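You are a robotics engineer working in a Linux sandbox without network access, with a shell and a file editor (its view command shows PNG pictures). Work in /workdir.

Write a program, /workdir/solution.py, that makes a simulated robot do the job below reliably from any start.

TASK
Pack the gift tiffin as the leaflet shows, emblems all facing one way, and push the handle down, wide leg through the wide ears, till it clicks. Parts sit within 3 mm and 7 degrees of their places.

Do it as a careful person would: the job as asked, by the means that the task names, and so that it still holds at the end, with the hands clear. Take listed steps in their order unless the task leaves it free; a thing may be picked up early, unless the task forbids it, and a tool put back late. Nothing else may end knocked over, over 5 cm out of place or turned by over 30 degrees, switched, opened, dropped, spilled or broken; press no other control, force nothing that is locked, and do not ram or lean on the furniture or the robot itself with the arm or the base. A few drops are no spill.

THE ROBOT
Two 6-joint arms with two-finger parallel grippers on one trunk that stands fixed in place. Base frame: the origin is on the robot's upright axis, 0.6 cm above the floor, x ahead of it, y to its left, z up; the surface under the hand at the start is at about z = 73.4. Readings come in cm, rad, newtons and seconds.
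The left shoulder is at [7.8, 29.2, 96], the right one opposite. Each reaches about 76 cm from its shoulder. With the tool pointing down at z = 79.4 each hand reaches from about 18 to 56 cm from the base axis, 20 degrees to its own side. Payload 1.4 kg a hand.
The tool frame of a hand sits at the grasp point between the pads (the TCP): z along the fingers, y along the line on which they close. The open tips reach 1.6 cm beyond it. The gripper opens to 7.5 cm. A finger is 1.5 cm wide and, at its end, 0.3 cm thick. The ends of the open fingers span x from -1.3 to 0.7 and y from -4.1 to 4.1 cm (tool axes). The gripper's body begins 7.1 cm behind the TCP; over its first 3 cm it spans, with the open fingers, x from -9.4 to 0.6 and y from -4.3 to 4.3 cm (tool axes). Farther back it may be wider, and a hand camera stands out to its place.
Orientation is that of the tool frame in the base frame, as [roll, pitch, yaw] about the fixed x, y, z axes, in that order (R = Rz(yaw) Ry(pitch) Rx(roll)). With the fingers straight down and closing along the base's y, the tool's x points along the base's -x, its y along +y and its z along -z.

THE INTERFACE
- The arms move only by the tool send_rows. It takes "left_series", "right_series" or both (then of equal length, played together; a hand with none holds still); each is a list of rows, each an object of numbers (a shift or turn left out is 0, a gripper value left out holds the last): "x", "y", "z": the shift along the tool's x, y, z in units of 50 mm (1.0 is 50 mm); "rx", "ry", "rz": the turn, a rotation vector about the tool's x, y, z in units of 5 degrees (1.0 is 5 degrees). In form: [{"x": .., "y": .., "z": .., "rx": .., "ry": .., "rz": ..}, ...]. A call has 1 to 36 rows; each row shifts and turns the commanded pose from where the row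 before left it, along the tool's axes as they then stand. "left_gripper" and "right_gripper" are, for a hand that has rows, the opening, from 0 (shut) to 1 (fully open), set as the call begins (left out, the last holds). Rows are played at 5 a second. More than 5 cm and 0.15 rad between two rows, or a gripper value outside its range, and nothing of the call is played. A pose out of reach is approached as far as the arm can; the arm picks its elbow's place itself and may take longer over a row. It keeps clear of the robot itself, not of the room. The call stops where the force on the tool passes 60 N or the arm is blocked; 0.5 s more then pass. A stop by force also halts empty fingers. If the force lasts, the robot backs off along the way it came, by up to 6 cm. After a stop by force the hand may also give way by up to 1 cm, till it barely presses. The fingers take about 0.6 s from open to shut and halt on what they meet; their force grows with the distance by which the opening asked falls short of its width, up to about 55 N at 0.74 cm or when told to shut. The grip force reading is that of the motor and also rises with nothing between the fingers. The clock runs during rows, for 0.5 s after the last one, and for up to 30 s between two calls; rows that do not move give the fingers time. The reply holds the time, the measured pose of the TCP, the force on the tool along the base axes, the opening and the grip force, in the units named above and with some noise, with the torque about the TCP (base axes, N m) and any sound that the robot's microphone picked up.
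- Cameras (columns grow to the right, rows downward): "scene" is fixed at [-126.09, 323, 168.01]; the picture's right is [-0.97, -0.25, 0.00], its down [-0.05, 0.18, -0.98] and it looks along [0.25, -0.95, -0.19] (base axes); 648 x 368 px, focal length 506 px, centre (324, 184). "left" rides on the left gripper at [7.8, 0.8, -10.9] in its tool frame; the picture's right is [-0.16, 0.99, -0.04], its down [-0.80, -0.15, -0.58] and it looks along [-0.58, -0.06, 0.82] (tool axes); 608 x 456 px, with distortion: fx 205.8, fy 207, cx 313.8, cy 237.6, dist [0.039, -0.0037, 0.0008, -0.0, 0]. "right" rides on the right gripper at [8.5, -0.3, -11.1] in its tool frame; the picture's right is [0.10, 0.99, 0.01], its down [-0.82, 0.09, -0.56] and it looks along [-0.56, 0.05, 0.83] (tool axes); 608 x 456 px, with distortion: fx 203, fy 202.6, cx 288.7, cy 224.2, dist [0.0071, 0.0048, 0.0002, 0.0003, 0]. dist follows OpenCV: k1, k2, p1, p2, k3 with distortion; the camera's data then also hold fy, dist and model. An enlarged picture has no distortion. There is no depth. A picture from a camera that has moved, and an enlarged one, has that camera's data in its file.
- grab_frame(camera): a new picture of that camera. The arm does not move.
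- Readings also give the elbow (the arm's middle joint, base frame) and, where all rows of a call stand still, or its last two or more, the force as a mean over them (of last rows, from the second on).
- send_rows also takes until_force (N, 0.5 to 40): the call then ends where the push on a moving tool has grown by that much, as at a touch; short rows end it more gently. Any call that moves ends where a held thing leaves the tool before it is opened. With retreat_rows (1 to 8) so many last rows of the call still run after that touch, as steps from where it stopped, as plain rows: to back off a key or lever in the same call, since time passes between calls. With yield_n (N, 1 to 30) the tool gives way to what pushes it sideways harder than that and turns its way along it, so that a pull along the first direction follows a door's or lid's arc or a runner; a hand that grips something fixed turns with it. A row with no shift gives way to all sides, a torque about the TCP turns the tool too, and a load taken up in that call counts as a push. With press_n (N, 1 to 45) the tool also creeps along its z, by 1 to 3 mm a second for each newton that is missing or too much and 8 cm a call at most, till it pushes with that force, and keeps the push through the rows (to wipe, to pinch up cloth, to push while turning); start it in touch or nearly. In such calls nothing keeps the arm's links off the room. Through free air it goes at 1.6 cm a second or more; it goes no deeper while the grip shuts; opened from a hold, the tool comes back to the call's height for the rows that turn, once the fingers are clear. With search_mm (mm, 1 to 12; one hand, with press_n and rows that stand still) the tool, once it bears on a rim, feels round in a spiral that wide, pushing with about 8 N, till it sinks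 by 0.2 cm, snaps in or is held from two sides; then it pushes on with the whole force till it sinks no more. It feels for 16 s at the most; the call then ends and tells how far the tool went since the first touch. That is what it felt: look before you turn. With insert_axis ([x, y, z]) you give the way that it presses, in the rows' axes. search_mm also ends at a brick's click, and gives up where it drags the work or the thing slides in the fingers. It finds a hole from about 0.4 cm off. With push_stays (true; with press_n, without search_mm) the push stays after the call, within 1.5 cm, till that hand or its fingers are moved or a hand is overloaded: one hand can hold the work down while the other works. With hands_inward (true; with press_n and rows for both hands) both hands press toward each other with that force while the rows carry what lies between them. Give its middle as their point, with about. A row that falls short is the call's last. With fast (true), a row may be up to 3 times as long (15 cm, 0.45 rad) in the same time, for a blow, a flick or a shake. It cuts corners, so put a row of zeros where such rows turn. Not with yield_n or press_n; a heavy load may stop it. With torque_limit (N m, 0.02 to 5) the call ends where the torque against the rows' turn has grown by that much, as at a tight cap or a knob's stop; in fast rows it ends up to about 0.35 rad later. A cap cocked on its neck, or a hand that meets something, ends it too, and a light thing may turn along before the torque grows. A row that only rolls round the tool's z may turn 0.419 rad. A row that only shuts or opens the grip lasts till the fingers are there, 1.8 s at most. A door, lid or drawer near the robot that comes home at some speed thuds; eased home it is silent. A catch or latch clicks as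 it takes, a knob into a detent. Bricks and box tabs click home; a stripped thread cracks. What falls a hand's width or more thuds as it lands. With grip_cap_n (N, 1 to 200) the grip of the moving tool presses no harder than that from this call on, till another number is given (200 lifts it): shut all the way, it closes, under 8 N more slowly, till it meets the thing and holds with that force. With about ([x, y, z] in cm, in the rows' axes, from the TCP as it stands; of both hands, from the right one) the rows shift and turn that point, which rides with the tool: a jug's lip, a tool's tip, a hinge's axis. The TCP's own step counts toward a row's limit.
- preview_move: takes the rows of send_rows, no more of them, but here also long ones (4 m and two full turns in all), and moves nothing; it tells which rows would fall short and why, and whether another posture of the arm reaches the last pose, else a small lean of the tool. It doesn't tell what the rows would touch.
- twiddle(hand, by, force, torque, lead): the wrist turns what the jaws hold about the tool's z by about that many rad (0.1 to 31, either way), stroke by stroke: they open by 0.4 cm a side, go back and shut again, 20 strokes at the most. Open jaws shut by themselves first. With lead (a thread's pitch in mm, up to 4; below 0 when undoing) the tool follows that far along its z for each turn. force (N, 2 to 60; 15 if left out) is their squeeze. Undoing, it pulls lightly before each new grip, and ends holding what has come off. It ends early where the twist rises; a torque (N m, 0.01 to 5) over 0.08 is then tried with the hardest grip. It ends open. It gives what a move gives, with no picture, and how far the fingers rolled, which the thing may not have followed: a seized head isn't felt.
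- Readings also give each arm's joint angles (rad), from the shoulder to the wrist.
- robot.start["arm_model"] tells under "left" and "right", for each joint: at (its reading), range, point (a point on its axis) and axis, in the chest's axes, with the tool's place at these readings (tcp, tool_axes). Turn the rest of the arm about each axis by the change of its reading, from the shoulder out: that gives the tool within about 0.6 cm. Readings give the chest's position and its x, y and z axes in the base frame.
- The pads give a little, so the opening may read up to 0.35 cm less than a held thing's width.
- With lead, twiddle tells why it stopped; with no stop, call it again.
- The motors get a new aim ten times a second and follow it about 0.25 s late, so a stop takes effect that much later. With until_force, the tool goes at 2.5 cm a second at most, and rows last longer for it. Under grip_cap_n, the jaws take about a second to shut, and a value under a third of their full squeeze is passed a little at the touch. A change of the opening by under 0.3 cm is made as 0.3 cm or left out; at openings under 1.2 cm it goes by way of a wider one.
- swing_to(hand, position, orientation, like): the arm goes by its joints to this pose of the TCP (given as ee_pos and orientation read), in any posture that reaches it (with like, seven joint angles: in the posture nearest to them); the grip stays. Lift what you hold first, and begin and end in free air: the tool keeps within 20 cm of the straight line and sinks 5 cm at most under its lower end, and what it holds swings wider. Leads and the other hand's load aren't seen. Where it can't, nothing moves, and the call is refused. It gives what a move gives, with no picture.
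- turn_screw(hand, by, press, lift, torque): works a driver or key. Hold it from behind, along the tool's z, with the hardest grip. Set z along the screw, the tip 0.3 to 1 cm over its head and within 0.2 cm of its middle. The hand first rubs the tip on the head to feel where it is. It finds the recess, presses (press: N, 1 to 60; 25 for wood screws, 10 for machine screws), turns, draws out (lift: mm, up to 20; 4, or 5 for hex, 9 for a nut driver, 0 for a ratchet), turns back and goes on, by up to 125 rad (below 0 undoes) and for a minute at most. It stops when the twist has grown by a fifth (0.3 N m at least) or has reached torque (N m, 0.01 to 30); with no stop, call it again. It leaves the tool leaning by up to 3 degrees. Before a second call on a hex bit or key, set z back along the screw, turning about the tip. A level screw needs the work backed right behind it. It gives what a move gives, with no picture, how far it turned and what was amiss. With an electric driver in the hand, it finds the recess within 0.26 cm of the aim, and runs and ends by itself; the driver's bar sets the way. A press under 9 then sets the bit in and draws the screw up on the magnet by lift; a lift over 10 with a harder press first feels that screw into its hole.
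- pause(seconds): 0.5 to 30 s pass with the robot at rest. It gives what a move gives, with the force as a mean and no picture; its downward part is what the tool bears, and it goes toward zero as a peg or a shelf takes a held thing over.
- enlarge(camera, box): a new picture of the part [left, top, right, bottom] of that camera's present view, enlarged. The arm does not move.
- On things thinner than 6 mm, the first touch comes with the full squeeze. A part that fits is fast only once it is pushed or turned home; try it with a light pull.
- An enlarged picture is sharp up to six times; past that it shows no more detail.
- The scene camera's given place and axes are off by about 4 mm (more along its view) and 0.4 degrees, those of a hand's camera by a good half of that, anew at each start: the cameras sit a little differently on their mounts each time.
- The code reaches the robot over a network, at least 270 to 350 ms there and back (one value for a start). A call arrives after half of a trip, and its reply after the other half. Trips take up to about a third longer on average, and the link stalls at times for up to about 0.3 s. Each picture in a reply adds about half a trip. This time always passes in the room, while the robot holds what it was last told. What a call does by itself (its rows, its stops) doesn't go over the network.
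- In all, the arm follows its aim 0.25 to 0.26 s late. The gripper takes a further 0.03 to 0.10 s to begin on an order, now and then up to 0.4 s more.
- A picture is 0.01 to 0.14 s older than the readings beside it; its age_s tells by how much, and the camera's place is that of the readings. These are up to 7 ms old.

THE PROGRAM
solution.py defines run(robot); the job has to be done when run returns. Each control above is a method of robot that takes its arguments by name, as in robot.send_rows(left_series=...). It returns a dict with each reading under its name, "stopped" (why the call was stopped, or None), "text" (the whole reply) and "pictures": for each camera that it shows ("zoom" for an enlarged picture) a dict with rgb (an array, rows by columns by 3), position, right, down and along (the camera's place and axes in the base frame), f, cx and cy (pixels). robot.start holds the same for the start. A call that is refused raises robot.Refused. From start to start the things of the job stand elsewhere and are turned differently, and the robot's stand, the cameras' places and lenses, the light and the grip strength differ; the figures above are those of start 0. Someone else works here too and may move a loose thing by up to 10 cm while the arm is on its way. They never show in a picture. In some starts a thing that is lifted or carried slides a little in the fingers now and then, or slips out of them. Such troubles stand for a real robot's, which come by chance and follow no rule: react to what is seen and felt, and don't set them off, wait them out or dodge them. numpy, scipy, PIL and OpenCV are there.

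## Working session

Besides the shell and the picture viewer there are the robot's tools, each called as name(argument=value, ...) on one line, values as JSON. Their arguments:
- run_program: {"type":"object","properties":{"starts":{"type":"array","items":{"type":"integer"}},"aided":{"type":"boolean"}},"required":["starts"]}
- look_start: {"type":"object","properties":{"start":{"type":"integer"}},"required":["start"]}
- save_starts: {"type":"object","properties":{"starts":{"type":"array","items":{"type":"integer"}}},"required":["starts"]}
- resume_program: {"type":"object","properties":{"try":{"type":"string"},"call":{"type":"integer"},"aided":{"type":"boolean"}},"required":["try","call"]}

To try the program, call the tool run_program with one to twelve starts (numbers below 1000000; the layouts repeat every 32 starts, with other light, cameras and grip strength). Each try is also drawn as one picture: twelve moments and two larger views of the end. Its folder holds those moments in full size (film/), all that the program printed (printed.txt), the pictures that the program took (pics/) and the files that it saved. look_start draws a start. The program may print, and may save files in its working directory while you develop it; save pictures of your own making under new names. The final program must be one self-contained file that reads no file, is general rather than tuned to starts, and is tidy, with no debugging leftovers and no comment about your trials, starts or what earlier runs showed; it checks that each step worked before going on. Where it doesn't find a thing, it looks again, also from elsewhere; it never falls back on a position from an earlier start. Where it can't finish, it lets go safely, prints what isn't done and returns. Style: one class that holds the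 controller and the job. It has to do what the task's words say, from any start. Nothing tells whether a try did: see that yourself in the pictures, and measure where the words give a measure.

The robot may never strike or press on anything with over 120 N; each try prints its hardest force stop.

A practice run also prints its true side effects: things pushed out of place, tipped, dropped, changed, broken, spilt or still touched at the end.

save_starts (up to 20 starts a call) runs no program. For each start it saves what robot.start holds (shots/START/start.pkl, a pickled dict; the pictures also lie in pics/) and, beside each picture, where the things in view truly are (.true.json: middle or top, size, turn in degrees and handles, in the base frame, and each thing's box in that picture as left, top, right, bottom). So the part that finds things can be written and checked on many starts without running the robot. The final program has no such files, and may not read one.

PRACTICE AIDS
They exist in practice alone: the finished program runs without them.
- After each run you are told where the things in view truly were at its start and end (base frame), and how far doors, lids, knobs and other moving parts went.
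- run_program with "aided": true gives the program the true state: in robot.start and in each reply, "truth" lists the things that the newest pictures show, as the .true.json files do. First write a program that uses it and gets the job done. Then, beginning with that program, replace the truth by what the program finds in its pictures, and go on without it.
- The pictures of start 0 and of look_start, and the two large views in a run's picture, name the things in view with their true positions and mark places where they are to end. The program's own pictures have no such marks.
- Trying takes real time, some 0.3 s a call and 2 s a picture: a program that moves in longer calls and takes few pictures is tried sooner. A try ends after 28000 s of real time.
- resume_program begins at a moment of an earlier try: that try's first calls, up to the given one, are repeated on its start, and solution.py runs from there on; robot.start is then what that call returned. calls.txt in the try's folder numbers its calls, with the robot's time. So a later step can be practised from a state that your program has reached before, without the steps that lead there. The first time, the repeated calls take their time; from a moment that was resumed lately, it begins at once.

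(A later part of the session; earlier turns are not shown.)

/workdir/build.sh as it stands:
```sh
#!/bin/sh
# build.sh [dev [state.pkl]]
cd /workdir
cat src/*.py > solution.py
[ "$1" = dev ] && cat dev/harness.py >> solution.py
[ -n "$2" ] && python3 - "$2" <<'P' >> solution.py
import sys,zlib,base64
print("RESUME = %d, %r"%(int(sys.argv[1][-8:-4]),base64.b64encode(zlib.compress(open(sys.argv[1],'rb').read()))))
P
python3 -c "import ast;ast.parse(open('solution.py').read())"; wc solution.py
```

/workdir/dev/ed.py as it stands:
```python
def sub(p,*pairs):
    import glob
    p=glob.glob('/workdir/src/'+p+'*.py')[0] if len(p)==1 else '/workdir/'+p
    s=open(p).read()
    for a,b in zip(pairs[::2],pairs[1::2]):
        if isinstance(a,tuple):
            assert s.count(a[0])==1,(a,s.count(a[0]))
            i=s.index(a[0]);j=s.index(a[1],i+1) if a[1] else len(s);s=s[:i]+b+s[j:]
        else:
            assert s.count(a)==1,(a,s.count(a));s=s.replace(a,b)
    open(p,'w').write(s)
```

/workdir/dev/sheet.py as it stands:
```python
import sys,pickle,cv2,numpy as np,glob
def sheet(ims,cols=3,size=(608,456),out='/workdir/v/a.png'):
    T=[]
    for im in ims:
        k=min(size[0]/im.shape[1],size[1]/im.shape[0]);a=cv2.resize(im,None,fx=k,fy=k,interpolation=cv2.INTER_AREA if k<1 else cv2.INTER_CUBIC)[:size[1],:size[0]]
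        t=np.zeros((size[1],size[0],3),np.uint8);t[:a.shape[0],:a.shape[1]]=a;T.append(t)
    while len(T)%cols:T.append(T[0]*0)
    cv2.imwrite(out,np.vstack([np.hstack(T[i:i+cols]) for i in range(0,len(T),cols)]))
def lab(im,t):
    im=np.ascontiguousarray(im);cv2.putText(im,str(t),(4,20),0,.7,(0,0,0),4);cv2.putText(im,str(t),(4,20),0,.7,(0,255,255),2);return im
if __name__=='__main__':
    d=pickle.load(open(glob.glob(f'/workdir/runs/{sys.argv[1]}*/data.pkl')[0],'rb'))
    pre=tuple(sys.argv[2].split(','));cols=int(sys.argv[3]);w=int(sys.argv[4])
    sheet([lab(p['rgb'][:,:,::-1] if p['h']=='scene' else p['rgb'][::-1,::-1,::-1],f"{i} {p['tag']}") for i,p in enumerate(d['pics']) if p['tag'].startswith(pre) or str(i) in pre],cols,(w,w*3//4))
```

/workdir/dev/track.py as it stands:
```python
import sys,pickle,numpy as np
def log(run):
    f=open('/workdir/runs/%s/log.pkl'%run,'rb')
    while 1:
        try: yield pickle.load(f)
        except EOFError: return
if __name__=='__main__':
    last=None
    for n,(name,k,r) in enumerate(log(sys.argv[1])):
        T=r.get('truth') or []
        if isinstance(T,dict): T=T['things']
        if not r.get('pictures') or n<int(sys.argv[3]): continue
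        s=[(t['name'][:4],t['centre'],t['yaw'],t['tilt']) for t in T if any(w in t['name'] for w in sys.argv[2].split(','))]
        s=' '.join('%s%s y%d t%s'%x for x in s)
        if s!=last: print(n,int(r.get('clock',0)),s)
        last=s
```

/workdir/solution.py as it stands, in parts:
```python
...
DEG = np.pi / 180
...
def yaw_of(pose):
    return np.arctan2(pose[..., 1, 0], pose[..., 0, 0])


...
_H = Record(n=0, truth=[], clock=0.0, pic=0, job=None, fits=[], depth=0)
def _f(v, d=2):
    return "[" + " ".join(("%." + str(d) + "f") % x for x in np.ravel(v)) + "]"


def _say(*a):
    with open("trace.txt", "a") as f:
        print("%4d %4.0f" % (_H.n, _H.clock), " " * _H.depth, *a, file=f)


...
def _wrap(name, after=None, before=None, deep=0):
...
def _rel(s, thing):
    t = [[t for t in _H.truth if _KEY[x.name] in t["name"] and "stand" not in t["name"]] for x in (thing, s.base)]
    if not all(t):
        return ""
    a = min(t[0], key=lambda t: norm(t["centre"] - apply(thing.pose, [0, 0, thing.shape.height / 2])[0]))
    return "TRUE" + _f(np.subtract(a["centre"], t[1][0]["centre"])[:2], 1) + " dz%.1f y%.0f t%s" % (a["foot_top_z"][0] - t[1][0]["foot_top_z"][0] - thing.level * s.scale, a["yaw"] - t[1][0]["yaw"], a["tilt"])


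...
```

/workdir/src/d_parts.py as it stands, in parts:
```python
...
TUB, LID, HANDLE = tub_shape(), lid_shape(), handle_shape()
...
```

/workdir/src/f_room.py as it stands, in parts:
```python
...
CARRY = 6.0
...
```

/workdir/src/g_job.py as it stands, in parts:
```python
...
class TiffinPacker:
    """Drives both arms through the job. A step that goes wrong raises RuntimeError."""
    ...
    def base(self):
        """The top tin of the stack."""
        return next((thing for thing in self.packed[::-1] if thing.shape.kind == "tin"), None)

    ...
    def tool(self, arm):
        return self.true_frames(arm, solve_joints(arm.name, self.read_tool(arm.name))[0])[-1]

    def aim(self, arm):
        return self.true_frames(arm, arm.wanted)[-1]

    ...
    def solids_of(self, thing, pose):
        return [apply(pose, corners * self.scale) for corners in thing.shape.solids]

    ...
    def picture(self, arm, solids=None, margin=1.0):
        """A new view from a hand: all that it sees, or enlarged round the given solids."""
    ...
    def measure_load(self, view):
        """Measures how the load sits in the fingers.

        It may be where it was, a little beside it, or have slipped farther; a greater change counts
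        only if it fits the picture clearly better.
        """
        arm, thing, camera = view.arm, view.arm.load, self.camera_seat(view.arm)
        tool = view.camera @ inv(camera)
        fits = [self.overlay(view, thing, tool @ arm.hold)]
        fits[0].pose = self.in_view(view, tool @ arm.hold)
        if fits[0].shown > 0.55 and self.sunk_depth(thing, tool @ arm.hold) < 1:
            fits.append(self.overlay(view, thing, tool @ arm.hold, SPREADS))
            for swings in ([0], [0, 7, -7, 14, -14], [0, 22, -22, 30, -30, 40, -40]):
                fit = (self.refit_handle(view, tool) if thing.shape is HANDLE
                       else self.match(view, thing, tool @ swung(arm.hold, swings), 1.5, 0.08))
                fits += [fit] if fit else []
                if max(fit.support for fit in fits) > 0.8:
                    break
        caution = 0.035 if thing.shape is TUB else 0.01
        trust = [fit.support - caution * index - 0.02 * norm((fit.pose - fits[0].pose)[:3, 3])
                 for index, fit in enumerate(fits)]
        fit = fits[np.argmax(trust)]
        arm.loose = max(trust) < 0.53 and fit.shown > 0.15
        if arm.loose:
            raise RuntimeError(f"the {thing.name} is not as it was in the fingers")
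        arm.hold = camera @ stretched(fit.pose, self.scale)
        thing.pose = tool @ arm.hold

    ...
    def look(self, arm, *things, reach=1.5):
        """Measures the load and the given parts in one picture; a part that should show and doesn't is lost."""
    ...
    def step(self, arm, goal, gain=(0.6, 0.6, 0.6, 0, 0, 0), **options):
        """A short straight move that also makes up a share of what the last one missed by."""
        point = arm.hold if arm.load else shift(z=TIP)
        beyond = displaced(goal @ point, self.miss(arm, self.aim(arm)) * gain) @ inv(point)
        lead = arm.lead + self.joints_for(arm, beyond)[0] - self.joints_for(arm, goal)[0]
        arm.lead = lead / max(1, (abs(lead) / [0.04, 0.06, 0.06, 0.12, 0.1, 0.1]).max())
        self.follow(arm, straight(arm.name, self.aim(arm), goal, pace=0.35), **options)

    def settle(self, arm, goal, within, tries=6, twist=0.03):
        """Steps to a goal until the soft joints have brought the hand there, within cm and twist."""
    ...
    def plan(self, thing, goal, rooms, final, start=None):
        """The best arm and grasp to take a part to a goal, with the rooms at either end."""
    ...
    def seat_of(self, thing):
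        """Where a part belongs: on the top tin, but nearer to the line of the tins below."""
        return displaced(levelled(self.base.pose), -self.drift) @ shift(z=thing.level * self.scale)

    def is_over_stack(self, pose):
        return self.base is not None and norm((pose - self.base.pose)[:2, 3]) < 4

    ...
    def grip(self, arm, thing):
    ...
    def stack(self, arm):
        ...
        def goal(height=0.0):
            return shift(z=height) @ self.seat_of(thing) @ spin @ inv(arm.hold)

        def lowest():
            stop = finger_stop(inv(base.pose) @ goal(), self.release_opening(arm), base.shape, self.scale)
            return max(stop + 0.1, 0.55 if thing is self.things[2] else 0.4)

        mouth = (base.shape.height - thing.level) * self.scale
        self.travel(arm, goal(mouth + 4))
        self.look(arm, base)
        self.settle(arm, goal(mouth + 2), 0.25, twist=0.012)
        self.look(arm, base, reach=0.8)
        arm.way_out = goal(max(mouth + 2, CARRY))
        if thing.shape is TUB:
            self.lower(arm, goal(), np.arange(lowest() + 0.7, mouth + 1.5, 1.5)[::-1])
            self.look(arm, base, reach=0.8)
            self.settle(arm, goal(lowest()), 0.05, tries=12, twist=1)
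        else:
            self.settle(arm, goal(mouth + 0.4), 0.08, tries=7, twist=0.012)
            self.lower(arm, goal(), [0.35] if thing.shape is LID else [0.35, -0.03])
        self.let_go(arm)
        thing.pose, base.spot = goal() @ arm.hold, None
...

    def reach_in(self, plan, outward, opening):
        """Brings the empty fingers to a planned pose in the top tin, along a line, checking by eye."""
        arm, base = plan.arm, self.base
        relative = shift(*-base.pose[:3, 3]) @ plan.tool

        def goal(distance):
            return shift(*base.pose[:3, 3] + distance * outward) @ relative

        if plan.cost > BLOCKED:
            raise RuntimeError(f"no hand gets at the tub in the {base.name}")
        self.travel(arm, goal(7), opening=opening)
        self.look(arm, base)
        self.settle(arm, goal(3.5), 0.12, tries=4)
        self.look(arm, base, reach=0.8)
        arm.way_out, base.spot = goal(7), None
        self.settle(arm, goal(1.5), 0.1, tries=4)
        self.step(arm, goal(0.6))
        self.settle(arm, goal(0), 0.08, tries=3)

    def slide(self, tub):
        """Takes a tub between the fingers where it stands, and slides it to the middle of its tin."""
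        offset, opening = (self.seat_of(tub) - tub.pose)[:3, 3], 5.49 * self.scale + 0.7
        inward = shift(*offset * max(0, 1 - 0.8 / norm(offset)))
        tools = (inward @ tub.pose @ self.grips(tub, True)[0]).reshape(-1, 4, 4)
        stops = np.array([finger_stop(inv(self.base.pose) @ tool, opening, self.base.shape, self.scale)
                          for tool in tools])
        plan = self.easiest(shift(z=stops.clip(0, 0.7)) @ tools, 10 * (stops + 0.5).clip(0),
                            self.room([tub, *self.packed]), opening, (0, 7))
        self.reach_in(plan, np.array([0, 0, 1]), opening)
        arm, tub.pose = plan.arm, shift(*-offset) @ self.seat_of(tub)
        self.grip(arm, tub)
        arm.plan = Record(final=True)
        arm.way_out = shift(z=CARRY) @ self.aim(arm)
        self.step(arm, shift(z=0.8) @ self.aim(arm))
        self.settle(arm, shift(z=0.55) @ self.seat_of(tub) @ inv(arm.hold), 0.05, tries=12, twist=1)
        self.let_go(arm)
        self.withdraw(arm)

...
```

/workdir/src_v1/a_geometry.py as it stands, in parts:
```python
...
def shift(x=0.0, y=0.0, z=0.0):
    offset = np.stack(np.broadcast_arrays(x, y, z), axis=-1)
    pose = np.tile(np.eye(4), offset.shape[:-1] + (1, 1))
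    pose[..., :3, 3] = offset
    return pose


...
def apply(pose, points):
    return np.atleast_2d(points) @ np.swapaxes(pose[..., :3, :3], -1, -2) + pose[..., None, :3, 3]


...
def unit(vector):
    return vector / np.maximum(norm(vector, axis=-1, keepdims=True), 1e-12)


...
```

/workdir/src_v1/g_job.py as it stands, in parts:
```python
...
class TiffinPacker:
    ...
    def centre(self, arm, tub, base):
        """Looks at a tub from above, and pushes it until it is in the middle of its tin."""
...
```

```bash
cd /workdir && for n in "first choco" "second choco" "cheese" "jam" "yellow" "red" "lid"; do echo "$n: $(grep -h "SEATED $n" runs/02[5-9]*/trace.txt runs/03[01]*/trace.txt | grep -o "dz[-0-9.]*" | sort | uniq -c | tr '\n' ' ' | tr -s ' ')"; done; cat dev/tubs.py; sed -n 1,250p src/e_vision.py
```

```text
first choco:  2 dz-0.0 1 dz0.0 6 dz0.1 
second choco:  4 dz0.0 9 dz0.1 
cheese:  5 dz-0.0 2 dz0.0 2 dz0.1 
jam:  4 dz-0.0 5 dz0.0 1 dz0.1 
yellow:  2 dz-0.0 3 dz0.0 3 dz0.1 
red:  2 dz-0.0 2 dz-0.1 1 dz0.0 3 dz0.1 
lid:  2 dz-0.0 3 dz0.0 3 dz0.1 1 dz0.2 
import sys,glob,re,numpy as np
D={}
for p in sorted(glob.glob('/workdir/runs/%s/trace.txt'%sys.argv[1])):
    for l in open(p):
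        m=re.search(r'SEATED (.*?) tub \[(.*?)\].*TRUE\[(.*?)\]',l)
        if m: D.setdefault(m.group(1),[]).append([*map(float,m.group(2).split()[:2]),*map(float,m.group(3).split())])
for k,v in D.items():
    v=np.array(v);n=np.linalg.norm
    print(k,len(v),'err mean',(v[:,:2]-v[:,2:]).mean(0).round(2),'sd',(v[:,:2]-v[:,2:]).std(0).round(2),'true mean',v[:,2:].mean(0).round(2))
    print('  ',*['%.2f/%.2f'%x for x in sorted(zip(n(v[:,:2],axis=1),n(v[:,2:],axis=1)))])
# ---------------------------------------------------------------- Pictures

# How far from an outline edges are sought, in cm, round after round.
SPREADS = (0.2, 0.14, 0.1, 0.07, 0.05, 0.04, 0.04)


def make_view(picture):
    """A picture as brightness and two colour differences.

    `clear` marks what is not known to be covered, and `unsure` what may be covered all the same.
    """
    rgb = np.asarray(picture["rgb"], np.float32)
    red, green, blue = cv2.split(np.sqrt(rgb / max(float(np.percentile(rgb, 80)), 40.0) + 0.03))
    image = cv2.merge([(red + green + blue) / 3, red - green, (red + green) / 2 - blue])
    return Record(rgb=rgb, image=cv2.GaussianBlur(image, (0, 0), 0.8), focal=picture["f"],
                  centre=np.array([picture["cx"], picture["cy"]]) - 0.5,
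                  clear=np.pad(np.ones(np.subtract(rgb.shape[:2], 8), np.uint8), 4),
                  unsure=np.zeros(rgb.shape[:2], np.uint8))


def camera_of(picture):
    axes = Rotation.from_matrix(np.c_[picture["right"], picture["down"], picture["along"]])
    return from_vector([*picture["position"], *axes.as_rotvec()])


def project(view, points):
    return points[..., :2] / np.maximum(points[..., 2:], 0.5) * view.focal + view.centre


def pixels_at(image, pixels):
    column, row = np.moveaxis(np.rint(pixels).astype(int), -1, 0)
    return image[row.clip(0, image.shape[0] - 1), column.clip(0, image.shape[1] - 1)]


def area_of(view, solids, margin):
    """The pixels that convex solids, given in the camera's frame, cover with a margin in cm."""
    area = np.zeros_like(view.clear)
    for corners in solids:
        if (corners[:, 2] > 1).any():
            hull = cv2.convexHull(project(view, corners).astype(np.int32))
            width = int(2 * abs(margin) * view.focal / max(corners[:, 2].mean(), 8)) + 1
            cv2.fillConvexPoly(area, hull, 1)
            cv2.polylines(area, [hull], True, int(margin > 0), width)
    return area


def hidden_by(planes, points, eye):
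    near = points @ planes[:, :3].T + planes[:, 3] - 0.04
    far = planes[:, :3] @ eye + planes[:, 3] - 0.04
    share = near / np.where(near == far, 1e-9, near - far)
    enter = np.where(near > 0, np.where(far > 0, 2, share), 0).max(axis=1)
    leave = np.where((near <= 0) & (far > 0), share, 1).min(axis=1)
    return enter < leave


def outline(view, shape, pose, above):
    """The edges that a shape shows above a height of its own, and where they lie in the view."""
    eye = inv(pose)[:3, 3]
    facing = np.einsum("nij,nj->ni", shape.faces, unit(eye - shape.points))
    contour = facing.prod(axis=1) < 0
    crease = (facing.min(axis=1) > 0.15) & (shape.faces.prod(axis=1).sum(axis=1) < 0.3)
    below = shape.rim[1] - 0.3 if shape.rim else np.inf
    heights = shape.points[:, 2]
    keep = np.flatnonzero((contour | crease) & (heights > above) & (heights < below))
    for index, planes in enumerate(shape.planes):
        others = keep[shape.solid[keep] != index]
        keep = np.setdiff1d(keep, others[hidden_by(planes, shape.points[others], eye)])
    points, tangents, solid = shape.points[keep], shape.tangents[keep], shape.solid[keep]
    weight = np.where(contour[keep], 1.0, 0.5)
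    if shape.rim:
        ring = lathe([shape.rim], 96)
        along = unit(np.cross([0, 0, 1], ring))
        across = unit(np.cross(along, eye - ring))
        across *= np.c_[0.095 * norm(across[:, :2], axis=1) + 0.08 * abs(across[:, 2])]
        points = np.r_[points, ring + across, ring - across]
        tangents = np.r_[tangents, along, -along]
        solid, weight = np.r_[solid, [-1] * 192], np.r_[weight, [1.0] * 192]
    seen = apply(pose, points)
    pixels = project(view, seen)
    along = unit(project(view, apply(pose, points + 0.01 * tangents)) - pixels)
    return Record(points=points, seen=seen, pixels=pixels, along=along, solid=solid,
                  across=along[:, ::-1] * [-1, 1], dark=solid < 0,
                  weight=weight * norm(np.cross(tangents, unit(eye - points)), axis=1))


def edge_field(image, faint=0.02):
    """For each pixel, the doubled direction of its edge and the direction of rising brightness."""
    image = cv2.GaussianBlur(image, (0, 0), 0.7)
    gx, gy = cv2.Sobel(image, -1, 1, 0) / 8, cv2.Sobel(image, -1, 0, 1) / 8
    xx, yy, xy = (gx * gx).sum(axis=2), (gy * gy).sum(axis=2), (gx * gy).sum(axis=2)
    energy = xx + yy + faint**2
    return np.dstack([(xx - yy) / energy, 2 * xy / energy,
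                      gx[..., 0] / np.sqrt(energy), gy[..., 0] / np.sqrt(energy)])


def edge_pattern(across, dark):
    """What edge_field() holds on an edge with the given normal, or on the side of a dark band."""
    x, y = across.T
    return np.where(np.c_[dark], np.c_[0 * across, across], np.c_[x*x - y*y, 2*x*y, 0 * across])


def coarse_field(view, cell, faint):
    """The edge field of the view's clear part, with cells of so many pixels."""
    image, clear = [cv2.resize(layer, None, fx=1 / cell, fy=1 / cell, interpolation=cv2.INTER_AREA)
                    for layer in (view.image, view.clear)]
    return edge_field(image, faint) * clear[..., None]


def outline_scores(view, shape, poses, grain):
    """For many similar poses, how well the outline lies on edges, seen at a grain in cm."""
    edges = outline(view, shape, poses.reshape(-1, 4, 4)[0], -1)
    cell = max(1.0, grain * view.focal / edges.seen[:, 2].mean())
    cells = (project(view, apply(poses, edges.points[::2])) + 0.5) / cell - 0.5
    pattern = edge_pattern(edges.across, edges.dark) * np.c_[edges.weight]
    return np.einsum("...ek,ek", pixels_at(coarse_field(view, cell, 0.007), cells), pattern[::2])


def slide_outline(view, shape, poses, reach, above):
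    """Each pose slid across the view to where its outline fits best; the best ones first."""
    depths = apply(poses, shape.middle)[:, 0, 2]
    cell = max(1.0, 0.11 * view.focal / depths.mean())
    span = int(reach * view.focal / depths.mean() / cell) + 1
    field = np.pad(coarse_field(view, cell, 0.02), [[2 * span], [2 * span], [0]])
    found = []
    for pose, depth in zip(poses, depths):
        edges = outline(view, shape, pose, above)
        cells = np.rint((edges.pixels + 0.5) / cell - 0.5).astype(int) + span
        pattern = np.float32(edge_pattern(edges.across, edges.dark) * np.c_[edges.weight])
        inside = ((cells >= 0) & (cells + 2 * span < field.shape[1::-1])).all(axis=1)
        score = np.zeros((2 * span + 1, 2 * span + 1), np.float32)
        for (x, y), wanted in zip(cells[inside], pattern[inside]):
            score += field[y:y + 2 * span + 1, x:x + 2 * span + 1] @ wanted
        offset = np.subtract(cv2.minMaxLoc(score)[3], span) * cell * depth / view.focal
        found.append((score.max() / edges.weight.sum(), shift(*offset) @ pose))
    return [pose for _, pose in sorted(found, key=lambda entry: -entry[0])]


def nearest_edges(view, edges, spread):
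    """For each point of an outline, the pixels across it to a picture edge, and how sure it is."""
    steps = np.arange(-int(2.5 * spread) - 4, int(2.5 * spread) + 5.0)
    line = edges.pixels[:, None] + edges.across[:, None] * steps[:, None]
    profile = np.mean([cv2.remap(view.image, np.float32(line + side * edges.along[:, None]), None,
                                 cv2.INTER_LINEAR, borderMode=cv2.BORDER_REPLICATE)
                       for side in (-3, -1.5, 0, 1.5, 3)], axis=0)
    slope = gaussian_filter1d(profile, 1.0, axis=1, order=1, mode="nearest")
    size = norm(slope, axis=2)
    before, here, after = size[:, :-2], size[:, 1:-1], size[:, 2:]
    peak = (here > before) & (here >= after) & (here > 0.006)
    peak &= ~np.c_[edges.dark] | (slope[:, 1:-1, 0] > 0)
    merit = peak * here / (here + 0.03) * np.exp(-0.5 * (steps[1:-1] / spread)**2)
    best = np.arange(len(merit)), merit.argmax(axis=1)
    before, here, after, peak = before[best], here[best], after[best], peak[best]
    fraction = 0.5 * (before - after) / np.minimum(before - 2 * here + after, -1e-9)
    return steps[1:-1][best[1]] + peak * fraction, peak * here / (here + 0.015)


def snap_outline(view, shape, pose, above, doubt, spreads=SPREADS):
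    """Draws an outline onto the picture's edges; doubt is how far it may turn about each axis."""
    first = pose
    for spread in spreads:
        edges = outline(view, shape, pose, above)
        zoom = view.focal / np.maximum(edges.seen[:, 2], 3)
        width = max(1.5, spread * zoom.mean())
        offset, sure = nearest_edges(view, edges, width)
        shown = edges.weight * pixels_at(view.clear, edges.pixels)
        rays = (edges.pixels - view.centre) / view.focal
        normals = np.c_[edges.across, -(edges.across * rays).sum(axis=1)]
        miss = offset / zoom / norm(normals, axis=1).clip(1)
        normals = unit(normals) @ pose[:3, :3]
        slopes = np.c_[normals, np.cross(edges.points, normals)]
        spring = np.r_[[0.02] * 3, (2.5 * spread / np.array(doubt))**2]
        back, step = difference(inv(pose) @ first, np.eye(4)), np.zeros(6)
        for _ in range(5):
            weight = sure * shown / (1 + ((miss - slopes @ step) * 2 * zoom / width)**2)**2
            information = slopes.T @ (slopes * weight[:, None])
            step = np.linalg.solve(information + np.diag(spring),
                                   slopes.T @ (weight * miss) + spring * back)
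        pose = pose @ from_vector(step)
    close = np.exp(-((miss - slopes @ step) / np.maximum(0.06, 1.4 / zoom))**4)
    met = shown * close * (sure > 0)
    shown = np.where(pixels_at(view.unsure, edges.pixels), met, shown)
    return Record(pose=pose, information=information / 0.12**2, merit=(met - 0.45 * shown).sum(),
                  support=met.sum() / max(shown.sum(), 1), shown=shown.sum() / edges.weight.sum())


def fit_shape(view, shape, guesses, reach, lean, above, halves=(0,)):
    """The best fit of a shape within reach of any guessed pose, leaning about that far from it.

    A shape with a wide and a narrow end is also tried turned, near each of the given angles; the
    result's `rival` is then the worst of those fits. With no angle, the fit is only a rough one.
    """
    def nearer(pose, distances):
        return shift(*np.outer(unit(apply(pose, shape.middle)[0]), distances)) @ pose

    def best(poses):
        doubt = lean, lean, 0.001 if shape.turns is None else 0.1
        return max((snap_outline(view, shape, pose, above, doubt) for pose in poses),
                   key=lambda fit: fit.merit)

    stride = 0.015 * norm(apply(guesses[0], shape.middle))
    count = int(np.clip(reach / stride / 2, 1, 3))
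    distances = 2 * stride * np.arange(-count, count + 1)
    poses = np.concatenate([nearer(pose, distances) for pose in guesses])
    pose = slide_outline(view, shape, poses, reach, above)[0]
    poses = slide_outline(view, shape, nearer(pose, stride * np.arange(-2, 3)), 0.5, above)
    if not halves:
        return best(poses[:1])
    fit = best([best([*poses[:3], guesses[0]]).pose])
    if shape.turns is not None:
        poses = slide_outline(view, shape, fit.pose @ turn(Z, shape.turns), 0, above)[:3]
        fits = sorted((best(np.array([fit.pose, *poses]) @ turn(Z, half)) for half in halves),
                      key=lambda fit: fit.merit)
        return Record(**vars(fits[-1]), rival=fits[0])
    return fit


def paint_of(view, shape, pose):
    """The median colour of a shape's painted surface, or None where too little of it shows."""
    pixels = project(view, apply(pose, shape.paint))
    facing = (unit(inv(pose)[:3, 3] - shape.paint) * shape.facing).sum(axis=1)
    shown = (facing > max(0.1, 0.6 * facing.max())) & (pixels_at(view.clear, pixels) > 0)
    return np.median(pixels_at(view.rgb, pixels[shown]), axis=0) if shown.sum() > 7 else None


def tint_of(rgb, table):
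    """Red over green, green over blue and half the brightness, as logarithms against the table."""
    logs = np.log((rgb + 5) / (table + 5))
    return logs @ np.array([[1, 0, 1 / 6], [-1, 1, 1 / 6], [0, -1, 1 / 6]])


def likeness(tint, paint):
    """From 0 to 1, how well a tint agrees with a paint that may be paler or deeper."""
    share = tint[..., :2] @ paint[:2] / norm(paint[:2])**2
    off = norm(tint - share.clip(0.5, 1.6)[..., None] * paint, axis=-1)
    return (4 * share - 0.8).clip(0, 1) * np.exp(-0.5 * (off / 0.25)**2)


def ring_scores(image, clear, radius):
    """For each pixel, the share of a circle round it that has edges along it."""
    y, x = np.mgrid[-int(radius) - 4:int(radius) + 5, -int(radius) - 4:int(radius) + 5]
    band = np.exp(-0.5 * (np.hypot(x, y) - radius)**2 / 1.1**2)
    field, twice = edge_field(image) * clear[..., None], 2 * np.arctan2(y, x)
    return sum(cv2.filter2D(field[..., k], -1, band * wave(twice) / band.sum())
               for k, wave in enumerate((np.cos, np.sin)))
```

```bash
cd /workdir/dev && python3 - <<'E'
from ed import sub
sub('g',
'''        caution = 0.035 if thing.shape is TUB else 0.01
        trust = [fit.support - caution * index - 0.02 * norm((fit.pose - fits[0].pose)[:3, 3])
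                 for index, fit in enumerate(fits)]
        fit = fits[np.argmax(trust)]
''',
'''        trust = [fit.support - 0.01 * index - 0.02 * norm((fit.pose - fits[0].pose)[:3, 3])
                 for index, fit in enumerate(fits)]
        trust[0] -= 0.05 * (thing.shape is TUB)
        fit = fits[np.argmax(trust)]
        if thing.shape is TUB:
            # A tub's direction shows much better than its distance.
            ray = unit(apply(fit.pose, [0, 0, TUB.ring[1]])[0])
            change = (apply(fit.pose, [0, 0, TUB.ring[1]]) - apply(fits[0].pose, [0, 0, TUB.ring[1]]))[0]
            fit.pose = shift(*-ray * np.clip(change @ ray, -0.2, 0.2)) @ fit.pose
''',
'''            self.look(arm, base, reach=0.8)
            self.settle(arm, goal(lowest()), 0.05, tries=12, twist=1)
''',
'''            self.centre(arm, lowest())
''',
'''        self.grip(arm, tub)
        arm.plan = Record(final=True)
        arm.way_out = shift(z=CARRY) @ self.aim(arm)
        self.step(arm, shift(z=0.8) @ self.aim(arm))
        self.settle(arm, shift(z=0.55) @ self.seat_of(tub) @ inv(arm.hold), 0.05, tries=12, twist=1)
''',
'''        self.grip(arm, tub)
        arm.plan = Record(final=True)
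        arm.way_out = shift(z=CARRY) @ self.aim(arm)
        self.step(arm, shift(z=0.8) @ self.aim(arm))
        self.centre(arm, 0.55)
''',
'''        arm, tub.pose = plan.arm, shift(*-offset) @ self.seat_of(tub)
''',
'''        self.look(plan.arm, self.base, reach=0.8)
        arm, tub.pose = plan.arm, shift(*-offset) @ self.seat_of(tub)
''',
'''    def reach_in(self''',
'''    def centre(self, arm, height):
        """Brings a held tub to a height above its seat, looking again after each correction."""
        tub, top = arm.load, shift(z=TUB.ring[1] * self.scale)
        for attempt in range(4):
            self.look(arm, self.base, reach=0.8)
            miss = (shift(z=height) @ self.seat_of(tub) @ top - tub.pose @ top)[:3, 3]
            if attempt and norm(miss[:2]) < 0.07:
                return
            self.settle(arm, shift(*miss) @ self.tool(arm), 0.05, tries=8, twist=1)

    def reach_in(self''')
E
cd /workdir; cat src/a_geometry.py | sed -n 1,110p
```

```text
"""Packs the gift tiffin: three tins, four tubs, the lid and the handle.

The hand cameras find each part by fitting its outline. The same sightings calibrate both arms,
the table's height and the size of the parts. Lengths are in cm, angles in rad, and poses are
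4 x 4 matrices, most functions taking stacks of them.
"""
import copy
import itertools
import re
from types import SimpleNamespace as Record

import cv2
import numpy as np
from numpy.linalg import inv, norm
from scipy.ndimage import gaussian_filter1d
from scipy.spatial import ConvexHull
from scipy.spatial.transform import Rotation

X, Y, Z = range(3)
DEG = np.pi / 180


# ---------------------------------------------------------------- Poses

def shift(x=0.0, y=0.0, z=0.0):
    offset = np.stack(np.broadcast_arrays(x, y, z), axis=-1)
    pose = np.tile(np.eye(4), offset.shape[:-1] + (1, 1))
    pose[..., :3, 3] = offset
    return pose


def turn(axis, angle):
    i, j = (axis + 1) % 3, (axis + 2) % 3
    pose = np.tile(np.eye(4), np.shape(angle) + (1, 1))
    pose[..., i, i] = pose[..., j, j] = np.cos(angle)
    pose[..., j, i], pose[..., i, j] = np.sin(angle), -np.sin(angle)
    return pose


def from_vector(vector):
    """The pose with the position vector[:3] and the rotation vector vector[3:]."""
    pose = shift(*vector[:3])
    pose[:3, :3] = Rotation.from_rotvec(vector[3:]).as_matrix()
    return pose


def difference(a, b):
    """Shift and rotation vector that lead from pose b to pose a, in the outer axes."""
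    rotation = Rotation.from_matrix((a @ inv(b))[..., :3, :3]).as_rotvec()
    return np.concatenate([a[..., :3, 3] - b[..., :3, 3], rotation], axis=-1)


def displaced(pose, vector):
    """The pose shifted, and turned about its own origin, by a vector as difference() gives."""
    return shift(*pose[:3, 3]) @ from_vector(vector) @ shift(*-pose[:3, 3]) @ pose


def stretched(pose, factor):
    """The pose that much farther from the origin."""
    pose = np.array(pose)
    pose[..., :3, 3] *= factor
    return pose


def motion_slopes(frames, point):
    """For each frame, how a point moves and turns as the frame shifts along and turns about its axes."""
    return [np.block([[frame[:3, :3], np.cross(frame[:3, :3].T, point - frame[:3, 3]).T],
                      [np.zeros((3, 3)), frame[:3, :3]]]) for frame in frames]


def least_squares(terms, size):
    """The step that best cancels terms of (columns, slopes, miss, covariance), and their misfit."""
    normal, pull, misfit = np.zeros((size, size)), np.zeros(size), 0.0
    for columns, slopes, miss, covariance in terms:
        weight = inv(covariance)
        normal[np.ix_(columns, columns)] += slopes.T @ weight @ slopes
        pull[columns] -= slopes.T @ weight @ miss
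        misfit += miss @ weight @ miss
    return np.linalg.solve(normal, pull), misfit


def apply(pose, points):
    return np.atleast_2d(points) @ np.swapaxes(pose[..., :3, :3], -1, -2) + pose[..., None, :3, 3]


def yaw_of(pose):
    return np.arctan2(pose[..., 1, 0], pose[..., 0, 0])


def lean_of(pose):
    return np.arccos(np.clip(pose[..., 2, 2], -1, 1))


def levelled(pose):
    return shift(*pose[:3, 3]) @ turn(Z, yaw_of(pose))


def bearing(origin, points):
    return np.arctan2(points[..., 1] - origin[1], points[..., 0] - origin[0])


def unit(vector):
    return vector / np.maximum(norm(vector, axis=-1, keepdims=True), 1e-12)


def grid(*axes):
    """All combinations of the given values, as one flat array for each axis."""
    return [values.ravel() for values in np.meshgrid(*axes, indexing="ij")]
```

```bash
cd /workdir/dev && python3 - <<'E'
from ed import sub
sub('g',
('''        tub, top = arm.load, shift(z=TUB.ring[1] * self.scale)''','''    def reach_in(self'''),
'''        for attempt in range(4):
            self.look(arm, self.base, reach=0.8)
            offset = (shift(z=height) @ self.seat_of(arm.load) - self.aim(arm) @ arm.hold)[:3, 3]
            goal = shift(*offset) @ self.aim(arm)
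            if attempt and norm(self.miss(arm, goal)[:2]) < 0.07:
                return
            self.settle(arm, goal, 0.05, tries=8, twist=1)

''')
E
cd /workdir; grep -n -A14 "def centre" src/g_job.py
cat > dev/x_tub.py <<'E'

def _peek(s, arm, tub, tag):
    view = s.picture(arm, s.solids_of(s.base, s.base.pose) + s.solids_of(tub, tub.pose), 0.8)
    T = s.tool(arm)
    _say("PEEK", tag, "toolyaw %.0f" % (yaw_of(T) / DEG), "believed", _f((tub.pose - s.seat_of(tub))[:3, 3]), _rel(s, tub)[:22])
_wrap("let_go", lambda s, r, arm: _H.t.shape is TUB and s.is_over_stack(_H.t.pose) and _peek(s, arm, _H.t, "c"),
      lambda s, arm: (setattr(_H, "t", arm.load), _H.t.shape is TUB and s.is_over_stack(_H.t.pose) and _peek(s, arm, _H.t, "b")))
_is = TiffinPacker.is_seated
def _never(s, t):
    r = _is(s, t)
    if t.corrections >= NSLIDES:
        raise SystemExit
    return r and t.shape is not TUB
TiffinPacker.is_seated = _never
NSLIDES = 8
E
./build.sh dev runs/031_start31/state_0090.pkl && cat dev/x_tub.py >> solution.py
```

```text
905:    def centre(self, arm, height):
906-        """Brings a held tub to a height above its seat, looking again after each correction."""
907-        for attempt in range(4):
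908-            self.look(arm, self.base, reach=0.8)
909-            offset = (shift(z=height) @ self.seat_of(arm.load) - self.aim(arm) @ arm.hold)[:3, 3]
910-            goal = shift(*offset) @ self.aim(arm)
911-            if attempt and norm(self.miss(arm, goal)[:2]) < 0.07:
912-                return
913-            self.settle(arm, goal, 0.05, tries=8, twist=1)
914-
915-    def reach_in(self, plan, outward, opening):
916-        """Brings the empty fingers to a planned pose in the top tin, along a line, checking by eye."""
917-        arm, base = plan.arm, self.base
918-        relative = shift(*-base.pose[:3, 3]) @ plan.tool
919-
  1934  11745 127748 solution.py
```

resume_program(try="031_start31", call=90, aided=true)

```text
start 31: the program ran to its end; ended at 765 s after 323 calls; force stops 0; side effects: none; picture: runs/033_start31/film.png
truly, at the start (base frame, cm): deep tiffin tin middle [42.4, 20.5, 77.0], turned -137.0 degrees; choco cookie tub middle [34.7, 32.0, 74.7], turned 25.0 degrees; choco cookie tub middle [55.6, 20.8, 74.7], turned 152.0 degrees; yellow tiffin tin middle [29.6, 46.1, 75.6], turned 50.0 degrees; cheese cookie tub middle [45.0, 6.1, 74.7], turned -75.0 degrees; red tiffin tin middle [42.9, 65.3, 75.6], turned -110.0 degrees; jam cookie tub middle [52.3, -7.8, 74.7], turned -127.0 degrees; tiffin lid middle [48.0, 39.4, 74.7], turned -50.0 degrees; tiffin handle middle [67.5, 10.7, 82.4], turned -99.0 degrees
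truly, at the end (base frame, cm): deep tiffin tin middle [42.4, 20.5, 77.0], turned -137.0 degrees; choco cookie tub middle [42.5, 20.7, 75.2], turned 10.0 degrees; choco cookie tub middle [41.1, 31.4, 74.7], turned -56.0 degrees; yellow tiffin tin middle [29.6, 46.1, 75.6], turned 50.0 degrees; cheese cookie tub middle [45.0, 6.1, 74.7], turned -75.0 degrees; red tiffin tin middle [42.9, 65.3, 75.6], turned -110.0 degrees; jam cookie tub middle [52.3, -7.8, 74.7], turned -127.0 degrees; tiffin lid middle [48.0, 39.4, 74.7], turned -50.0 degrees; tiffin handle middle [67.5, 10.7, 82.4], turned -99.0 degrees; leaflet middle [63.8, 63.6, 85.8], turned -73.0 degrees
Trouble: the second choco tub is not as it was in the fingers
Trouble: the second choco tub is not as it was in the fingers
Trouble: the second choco tub is not as it was in the fingers
Trouble: the second choco tub is not as it was in the fingers
Not done: second choco tub, yellow tin, cheese tub, red tin, jam tub, lid, handle
```

```bash
cd /workdir && grep "PEEK\|SEATED\|RAISE" runs/033_start31/trace.txt | cut -c1-110
```

```text
 114  220   PEEK b toolyaw 158 believed [-0.01 -0.05 0.47] TRUE[0.2 -0.1] dz0.3 y
 116  223   PEEK c toolyaw 158 believed [-0.01 -0.05 0.47] TRUE[0.2 -0.2] dz0.1 y
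 120  232  UNSEATED second choco tub [0.16 -0.19 0.00] yaw 137.7 lean 0.0 TRUE[0.2 -0.2] dz0.1 y286 t0
 132  253   RAISE in measure_load the second choco tub is not as it was in the fingers 
 176  328   PEEK b toolyaw 163 believed [0.00 -0.06 0.58] TRUE[0.2 -0.1] dz0.4 y
 178  331   PEEK c toolyaw 163 believed [0.00 -0.06 0.58] TRUE[0.2 -0.1] dz0.1 y
 182  340  UNSEATED second choco tub [0.15 -0.14 0.00] yaw 137.6 lean 0.0 TRUE[0.2 -0.1] dz0.1 y314 t0
 201  370   PEEK b toolyaw 135 believed [-0.03 -0.02 0.59] TRUE[0.1 0.0] dz0.6 y3
 203  373   PEEK c toolyaw 135 believed [-0.03 -0.02 0.59] TRUE[0.0 0.0] dz0.1 y3
 206  380  SEATED second choco tub [0.01 0.06 0.00] yaw 137.4 lean 0.0 TRUE[0.0 0.0] dz0.1 y314 t0
 223  408   PEEK b toolyaw 164 believed [0.03 0.08 0.56] TRUE[0.2 0.0] dz0.6 y3
 225  411   PEEK c toolyaw 164 believed [0.03 0.08 0.56] TRUE[0.2 0.0] dz0.1 y3
 228  418  SEATED second choco tub [0.15 0.05 0.00] yaw 137.4 lean 0.0 TRUE[0.2 0.0] dz0.1 y314 t0
 249  454   PEEK b toolyaw -166 believed [-0.03 0.04 0.56] TRUE[0.0 0.2] dz0.6 y3
 251  457   PEEK c toolyaw -166 believed [-0.03 0.04 0.56] TRUE[-0.1 0.1] dz0.1 y
 254  466  SEATED second choco tub [-0.11 0.14 0.00] yaw 137.5 lean 0.0 TRUE[-0.1 0.1] dz0.1 y315 t0
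 266  487   RAISE in measure_load the second choco tub is not as it was in the fingers 
 300  549   PEEK b toolyaw 163 believed [-0.03 -0.02 0.44] TRUE[0.1 -0.1] dz0.4 y
 302  552   PEEK c toolyaw 163 believed [-0.03 -0.02 0.44] TRUE[0.1 -0.1] dz0.1 y
 306  560  SEATED second choco tub [0.04 -0.08 0.00] yaw 137.6 lean 0.0 TRUE[0.1 -0.1] dz0.1 y17 t0
 325  592   PEEK b toolyaw 106 believed [-0.05 -0.02 0.57] TRUE[0.0 -0.1] dz0.6 y
 327  595   PEEK c toolyaw 106 believed [-0.05 -0.02 0.57] TRUE[0.0 -0.1] dz0.1 y
 330  602  SEATED second choco tub [-0.05 -0.05 0.00] yaw 137.5 lean 0.0 TRUE[0.0 -0.1] dz0.1 y17 t0
 342  627   RAISE in measure_load the second choco tub is not as it was in the fingers 
 379  697   PEEK b toolyaw 158 believed [-0.05 0.02 0.43] TRUE[0.1 0.0] dz0.3 y2
 381  700   PEEK c toolyaw 158 believed [-0.05 0.02 0.43] TRUE[0.1 0.0] dz0.1 y2
 385  708  SEATED second choco tub [0.08 -0.05 0.00] yaw 137.6 lean 0.0 TRUE[0.1 0.0] dz0.1 y26 t0
 402  739   RAISE in measure_load the second choco tub is not as it was in the fingers 
```

```bash
cd /workdir && awk '$1>=104 && $1<=133' runs/033_start31/trace.txt | grep -v "  \. " | cut -c1-170; RAW=1 python3 dev/fits.py 033_start31 "[113,127,132,266,342,402]" 3 420; cat dev/fits.py
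```

```text
 104  208   went l [41.0 20.2 88.3] q [-0.24 0.27 0.34 0.59 -0.05 0.07] miss [0.2 0.2 0.1 0.2 -0.7 -0.1]
 105  208   load second choco tub sup 0.97 sh 0.75 [41.13 19.95 84.76] y-7.3 l0.7 moved [0.01 -0.00 0.00 0.00 0.02 -0.00] w5.30 ERR[-1.15 -0.45 0.21] tilt 1
 105  208   see l deep tin sup 0.77 sh 0.82 lead 0 #10 [41.36 19.92 73.33] y-137.4 l0.1 mf 73/31 s0.997 t73.37 ERR[-1.04 -0.58 0.07] dyaw -0.4
 106  211   settled in 1 [-0.10 0.05 -0.29 0.38 0.22 -0.08] F [0 2 2]
 107  211   load second choco tub sup 0.96 sh 0.76 [41.47 19.86 83.08] y-7.4 l0.4 moved [-0.01 0.00 -0.01 0.00 0.01 -0.00] w5.30 ERR[-1.23 -0.53 0.13]
 107  211   see l deep tin sup 0.79 sh 0.82 lead 0 #10 [41.35 19.94 73.25] y-137.4 l0.1 mf 78/32 s0.998 t73.34 ERR[-1.04 -0.55 -0.00] dyaw -0.4
 111  217   load second choco tub sup 0.79 sh 0.82 lead 0 [41.32 19.97 78.05] y-7.3 l0.4 moved [0.00 -0.00 -0.00 -0.00 -0.00 -0.00] w5.30 ERR[-1.19 -0.42 0.19] tilt 1
 111  217   see l deep tin sup 0.84 sh 0.86 lead 0 #10 [41.39 20.02 73.26] y-137.4 l0.1 mf 79/33 s0.999 t73.32 ERR[-1.00 -0.47 0.01] dyaw -0.4
 112  220   settled in 1 [-0.01 -0.01 0.05 0.42 0.35 -0.34] F [0 0 2]
 113  220   load second choco tub sup 0.84 sh 0.86 lead 0 [41.42 20.03 77.27] y-7.2 l0.5 moved [-0.00 0.00 -0.00 0.00 0.00 0.00] w5.30 ERR[-1.19 -0.37 0.22]
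 113  220   see l deep tin sup 0.83 sh 0.84 lead 0 #10 [41.43 20.08 73.26] y-137.4 l0.1 mf 81/34 s0.999 t73.31 ERR[-0.96 -0.42 0.01] dyaw -0.4
 114  220   PEEK b toolyaw 158 believed [-0.01 -0.05 0.47] TRUE[0.2 -0.1] dz0.3 y
 114  220   LET_GO
 116  223   PEEK c toolyaw 158 believed [-0.01 -0.05 0.47] TRUE[0.2 -0.2] dz0.1 y
 118  228  INSPECT
 119  232   went l [42.6 17.3 88.8] q [-0.37 0.75 -0.38 1.27 0.04 0.35] miss [-0.3 0.2 0.2 0.6 1.1 -0.9]
 120  232   see l deep tin sup 0.90 sh 1.00 lead 0 #11 [41.42 19.98 73.33] y-137.7 l0.0 mf 81/35 s1.000 t73.31 ERR[-0.98 -0.52 0.08] dyaw -0.7
 120  232  UNSEATED second choco tub [0.16 -0.19 0.00] yaw 137.7 lean 0.0 TRUE[0.2 -0.2] dz0.1 y286 t0
 120  232  SLIDE
 121  236   went l [41.2 20.2 87.3] q [-0.23 0.31 0.32 0.62 -0.18 0.46] miss [0.1 -0.2 0.3 -0.5 0.0 -0.9]
 122  236   see l deep tin sup 0.87 sh 1.00 lead 0 #11 [41.45 20.01 73.29] y-137.5 l0.1 mf 84/36 s1.000 t73.30 ERR[-0.95 -0.49 0.04] dyaw -0.5
 124  241   settled in 2 [-0.02 0.05 -0.13 -0.03 0.39 -0.72] F [-2 -0 2]
 125  241   see l deep tin sup 0.89 sh 0.95 lead 0 #11 [41.40 19.97 73.24] y-137.5 l0.2 mf 86/37 s1.000 t73.29 ERR[-0.99 -0.52 -0.01] dyaw -0.5
 126  245   settled in 1 [-0.03 0.03 0.10 -0.02 0.43 -0.66] F [-1 0 2]
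 128  248   settled in 1 [-0.05 0.06 -0.02 -0.02 0.60 -0.70] F [0 0 2]
 129  248   see l deep tin sup 0.87 sh 0.85 lead 0 #12 [41.42 19.92 73.28] y-137.3 l0.1 mf 87/38 s1.000 t73.29 ERR[-0.98 -0.57 0.03] dyaw -0.3
 132  253   RAISE in measure_load the second choco tub is not as it was in the fingers 
 132  253  RECOVER
3
"""fits.py RUN from to [cols width]: sheet of fit overlays;  raw pictures with RAW=1"""
import sys,glob,cv2,os,pickle
from sheet import sheet,lab
def log(run):
    f=open(glob.glob(f'/workdir/runs/{run}/log.pkl')[0],'rb')
    while True:
        try: yield pickle.load(f)
        except EOFError: return
if __name__=='__main__':
    run=sys.argv[1];sel=eval(sys.argv[2]);cols=int(sys.argv[3]) if len(sys.argv)>3 else 4;w=int(sys.argv[4]) if len(sys.argv)>4 else 400
    if os.environ.get('RAW'): ims=[lab(p['rgb'][::-1,::-1,::-1],i) for i,(n,k,r) in enumerate(log(run)) if i in sel for p in r.get('pictures',{}).values()]
    else: ims=[lab(cv2.imread(f),f[-12:-8]) for f in sorted(glob.glob(f'/workdir/runs/{run}/fit_*.jpg')) if int(f[-12:-8]) in sel]
    sheet(ims,cols,(w,w*3//4));print(len(ims))
```

View /workdir/v/a.png

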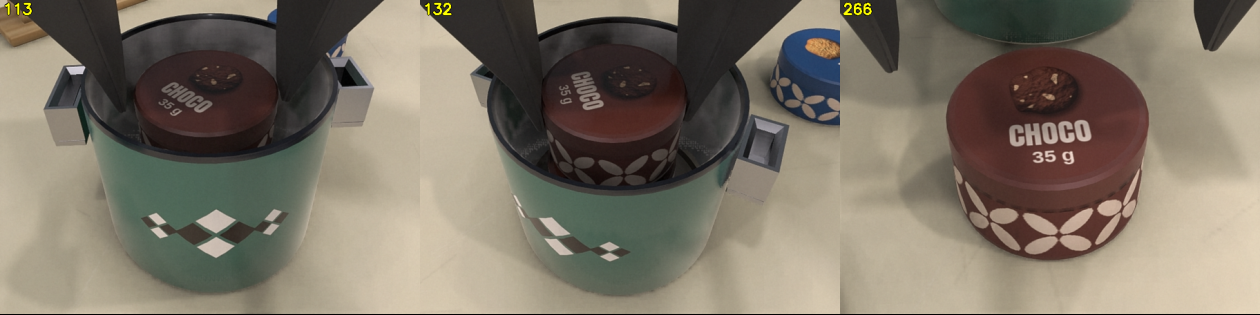

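```bash
cd /workdir && RAW=1 python3 dev/fits.py 033_start31 "[23,42,176,252,312]" 3 420
```

```text
5
```

View /workdir/v/a.png

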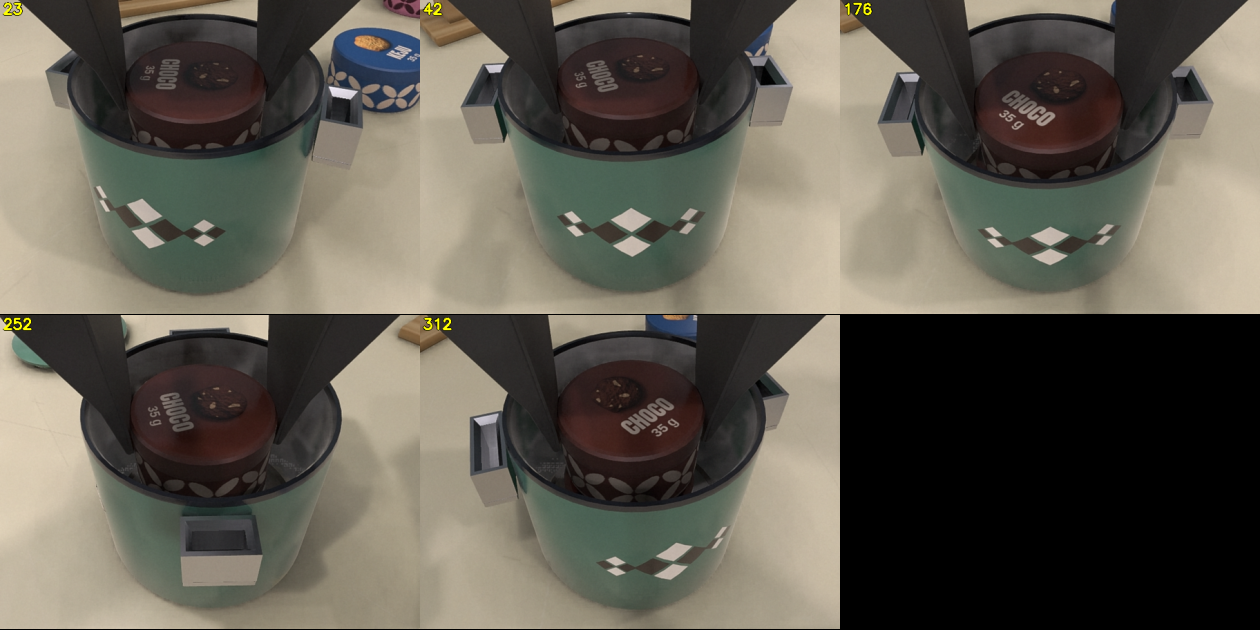

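```bash
cd /workdir/dev && cat tubtrack.py; python3 tubtrack.py "031*" | tail -40
```

```text
from track import *
import glob,os
for d in sorted(glob.glob('/workdir/runs/'+sys.argv[1])):
    run=os.path.basename(d);S={}
    for n,(name,k,r) in enumerate(log(run)):
        T=r.get('truth') or []
        if isinstance(T,dict): T=T['things']
        if not r.get('pictures'): continue
        g=lambda w:[np.array(t['centre']) for t in T if w in t['name']]
        for w,tin in (('choco','deep'),('cheese','yellow'),('jam','red')):
            for c in g(w):
                for b in g(tin):
                    v=c-b
                    if np.hypot(*v[:2])<2 and v[2]<(1.5 if w=='choco' else .1):
                        key=w+('1' if v[2]<0 else '2')*(w=='choco');s=S.setdefault(key,[])
                        if not s or np.hypot(*(v[:2]-s[-1][1]))>.15: s.append((n,v[:2]))
                        S[key+'_']=n,v[:2]
    print(run,*['%s:%s>%d(%.1f %.1f)'%(k,' '.join('%d(%.1f %.1f)'%(n,*v) for n,v in s),S[k+'_'][0],*S[k+'_'][1]) for k,s in S.items() if k[-1]!='_' and (len(s)>1 or np.hypot(*S[k+'_'][1])>.21)],sep='\n    ')
031_start16
    choco2:84(0.1 0.1) 339(0.2 -0.1)>341(0.2 -0.1)
031_start18
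    choco2:82(-0.1 -0.1) 115(-0.3 -0.2) 134(0.0 -0.1)>339(0.0 -0.1)
031_start20
    choco2:85(0.0 -0.1) 137(0.0 0.1)>430(0.0 0.2)
031_start25
031_start26
    choco1:92(-0.1 -0.1) 315(0.0 0.1)>318(0.0 0.1)
031_start28
031_start29
    choco2:87(0.0 0.1) 123(0.0 -0.1)>327(0.0 -0.1)
    jam:237(0.2 -0.1)>327(0.2 -0.1)
031_start31
    choco2:59(0.0 0.2) 115(0.2 -0.2) 139(-0.1 -0.1) 158(0.1 0.2) 191(-0.1 0.2)>393(-0.1 0.1)
    choco1:68(0.0 0.3)>393(0.1 0.2)
```

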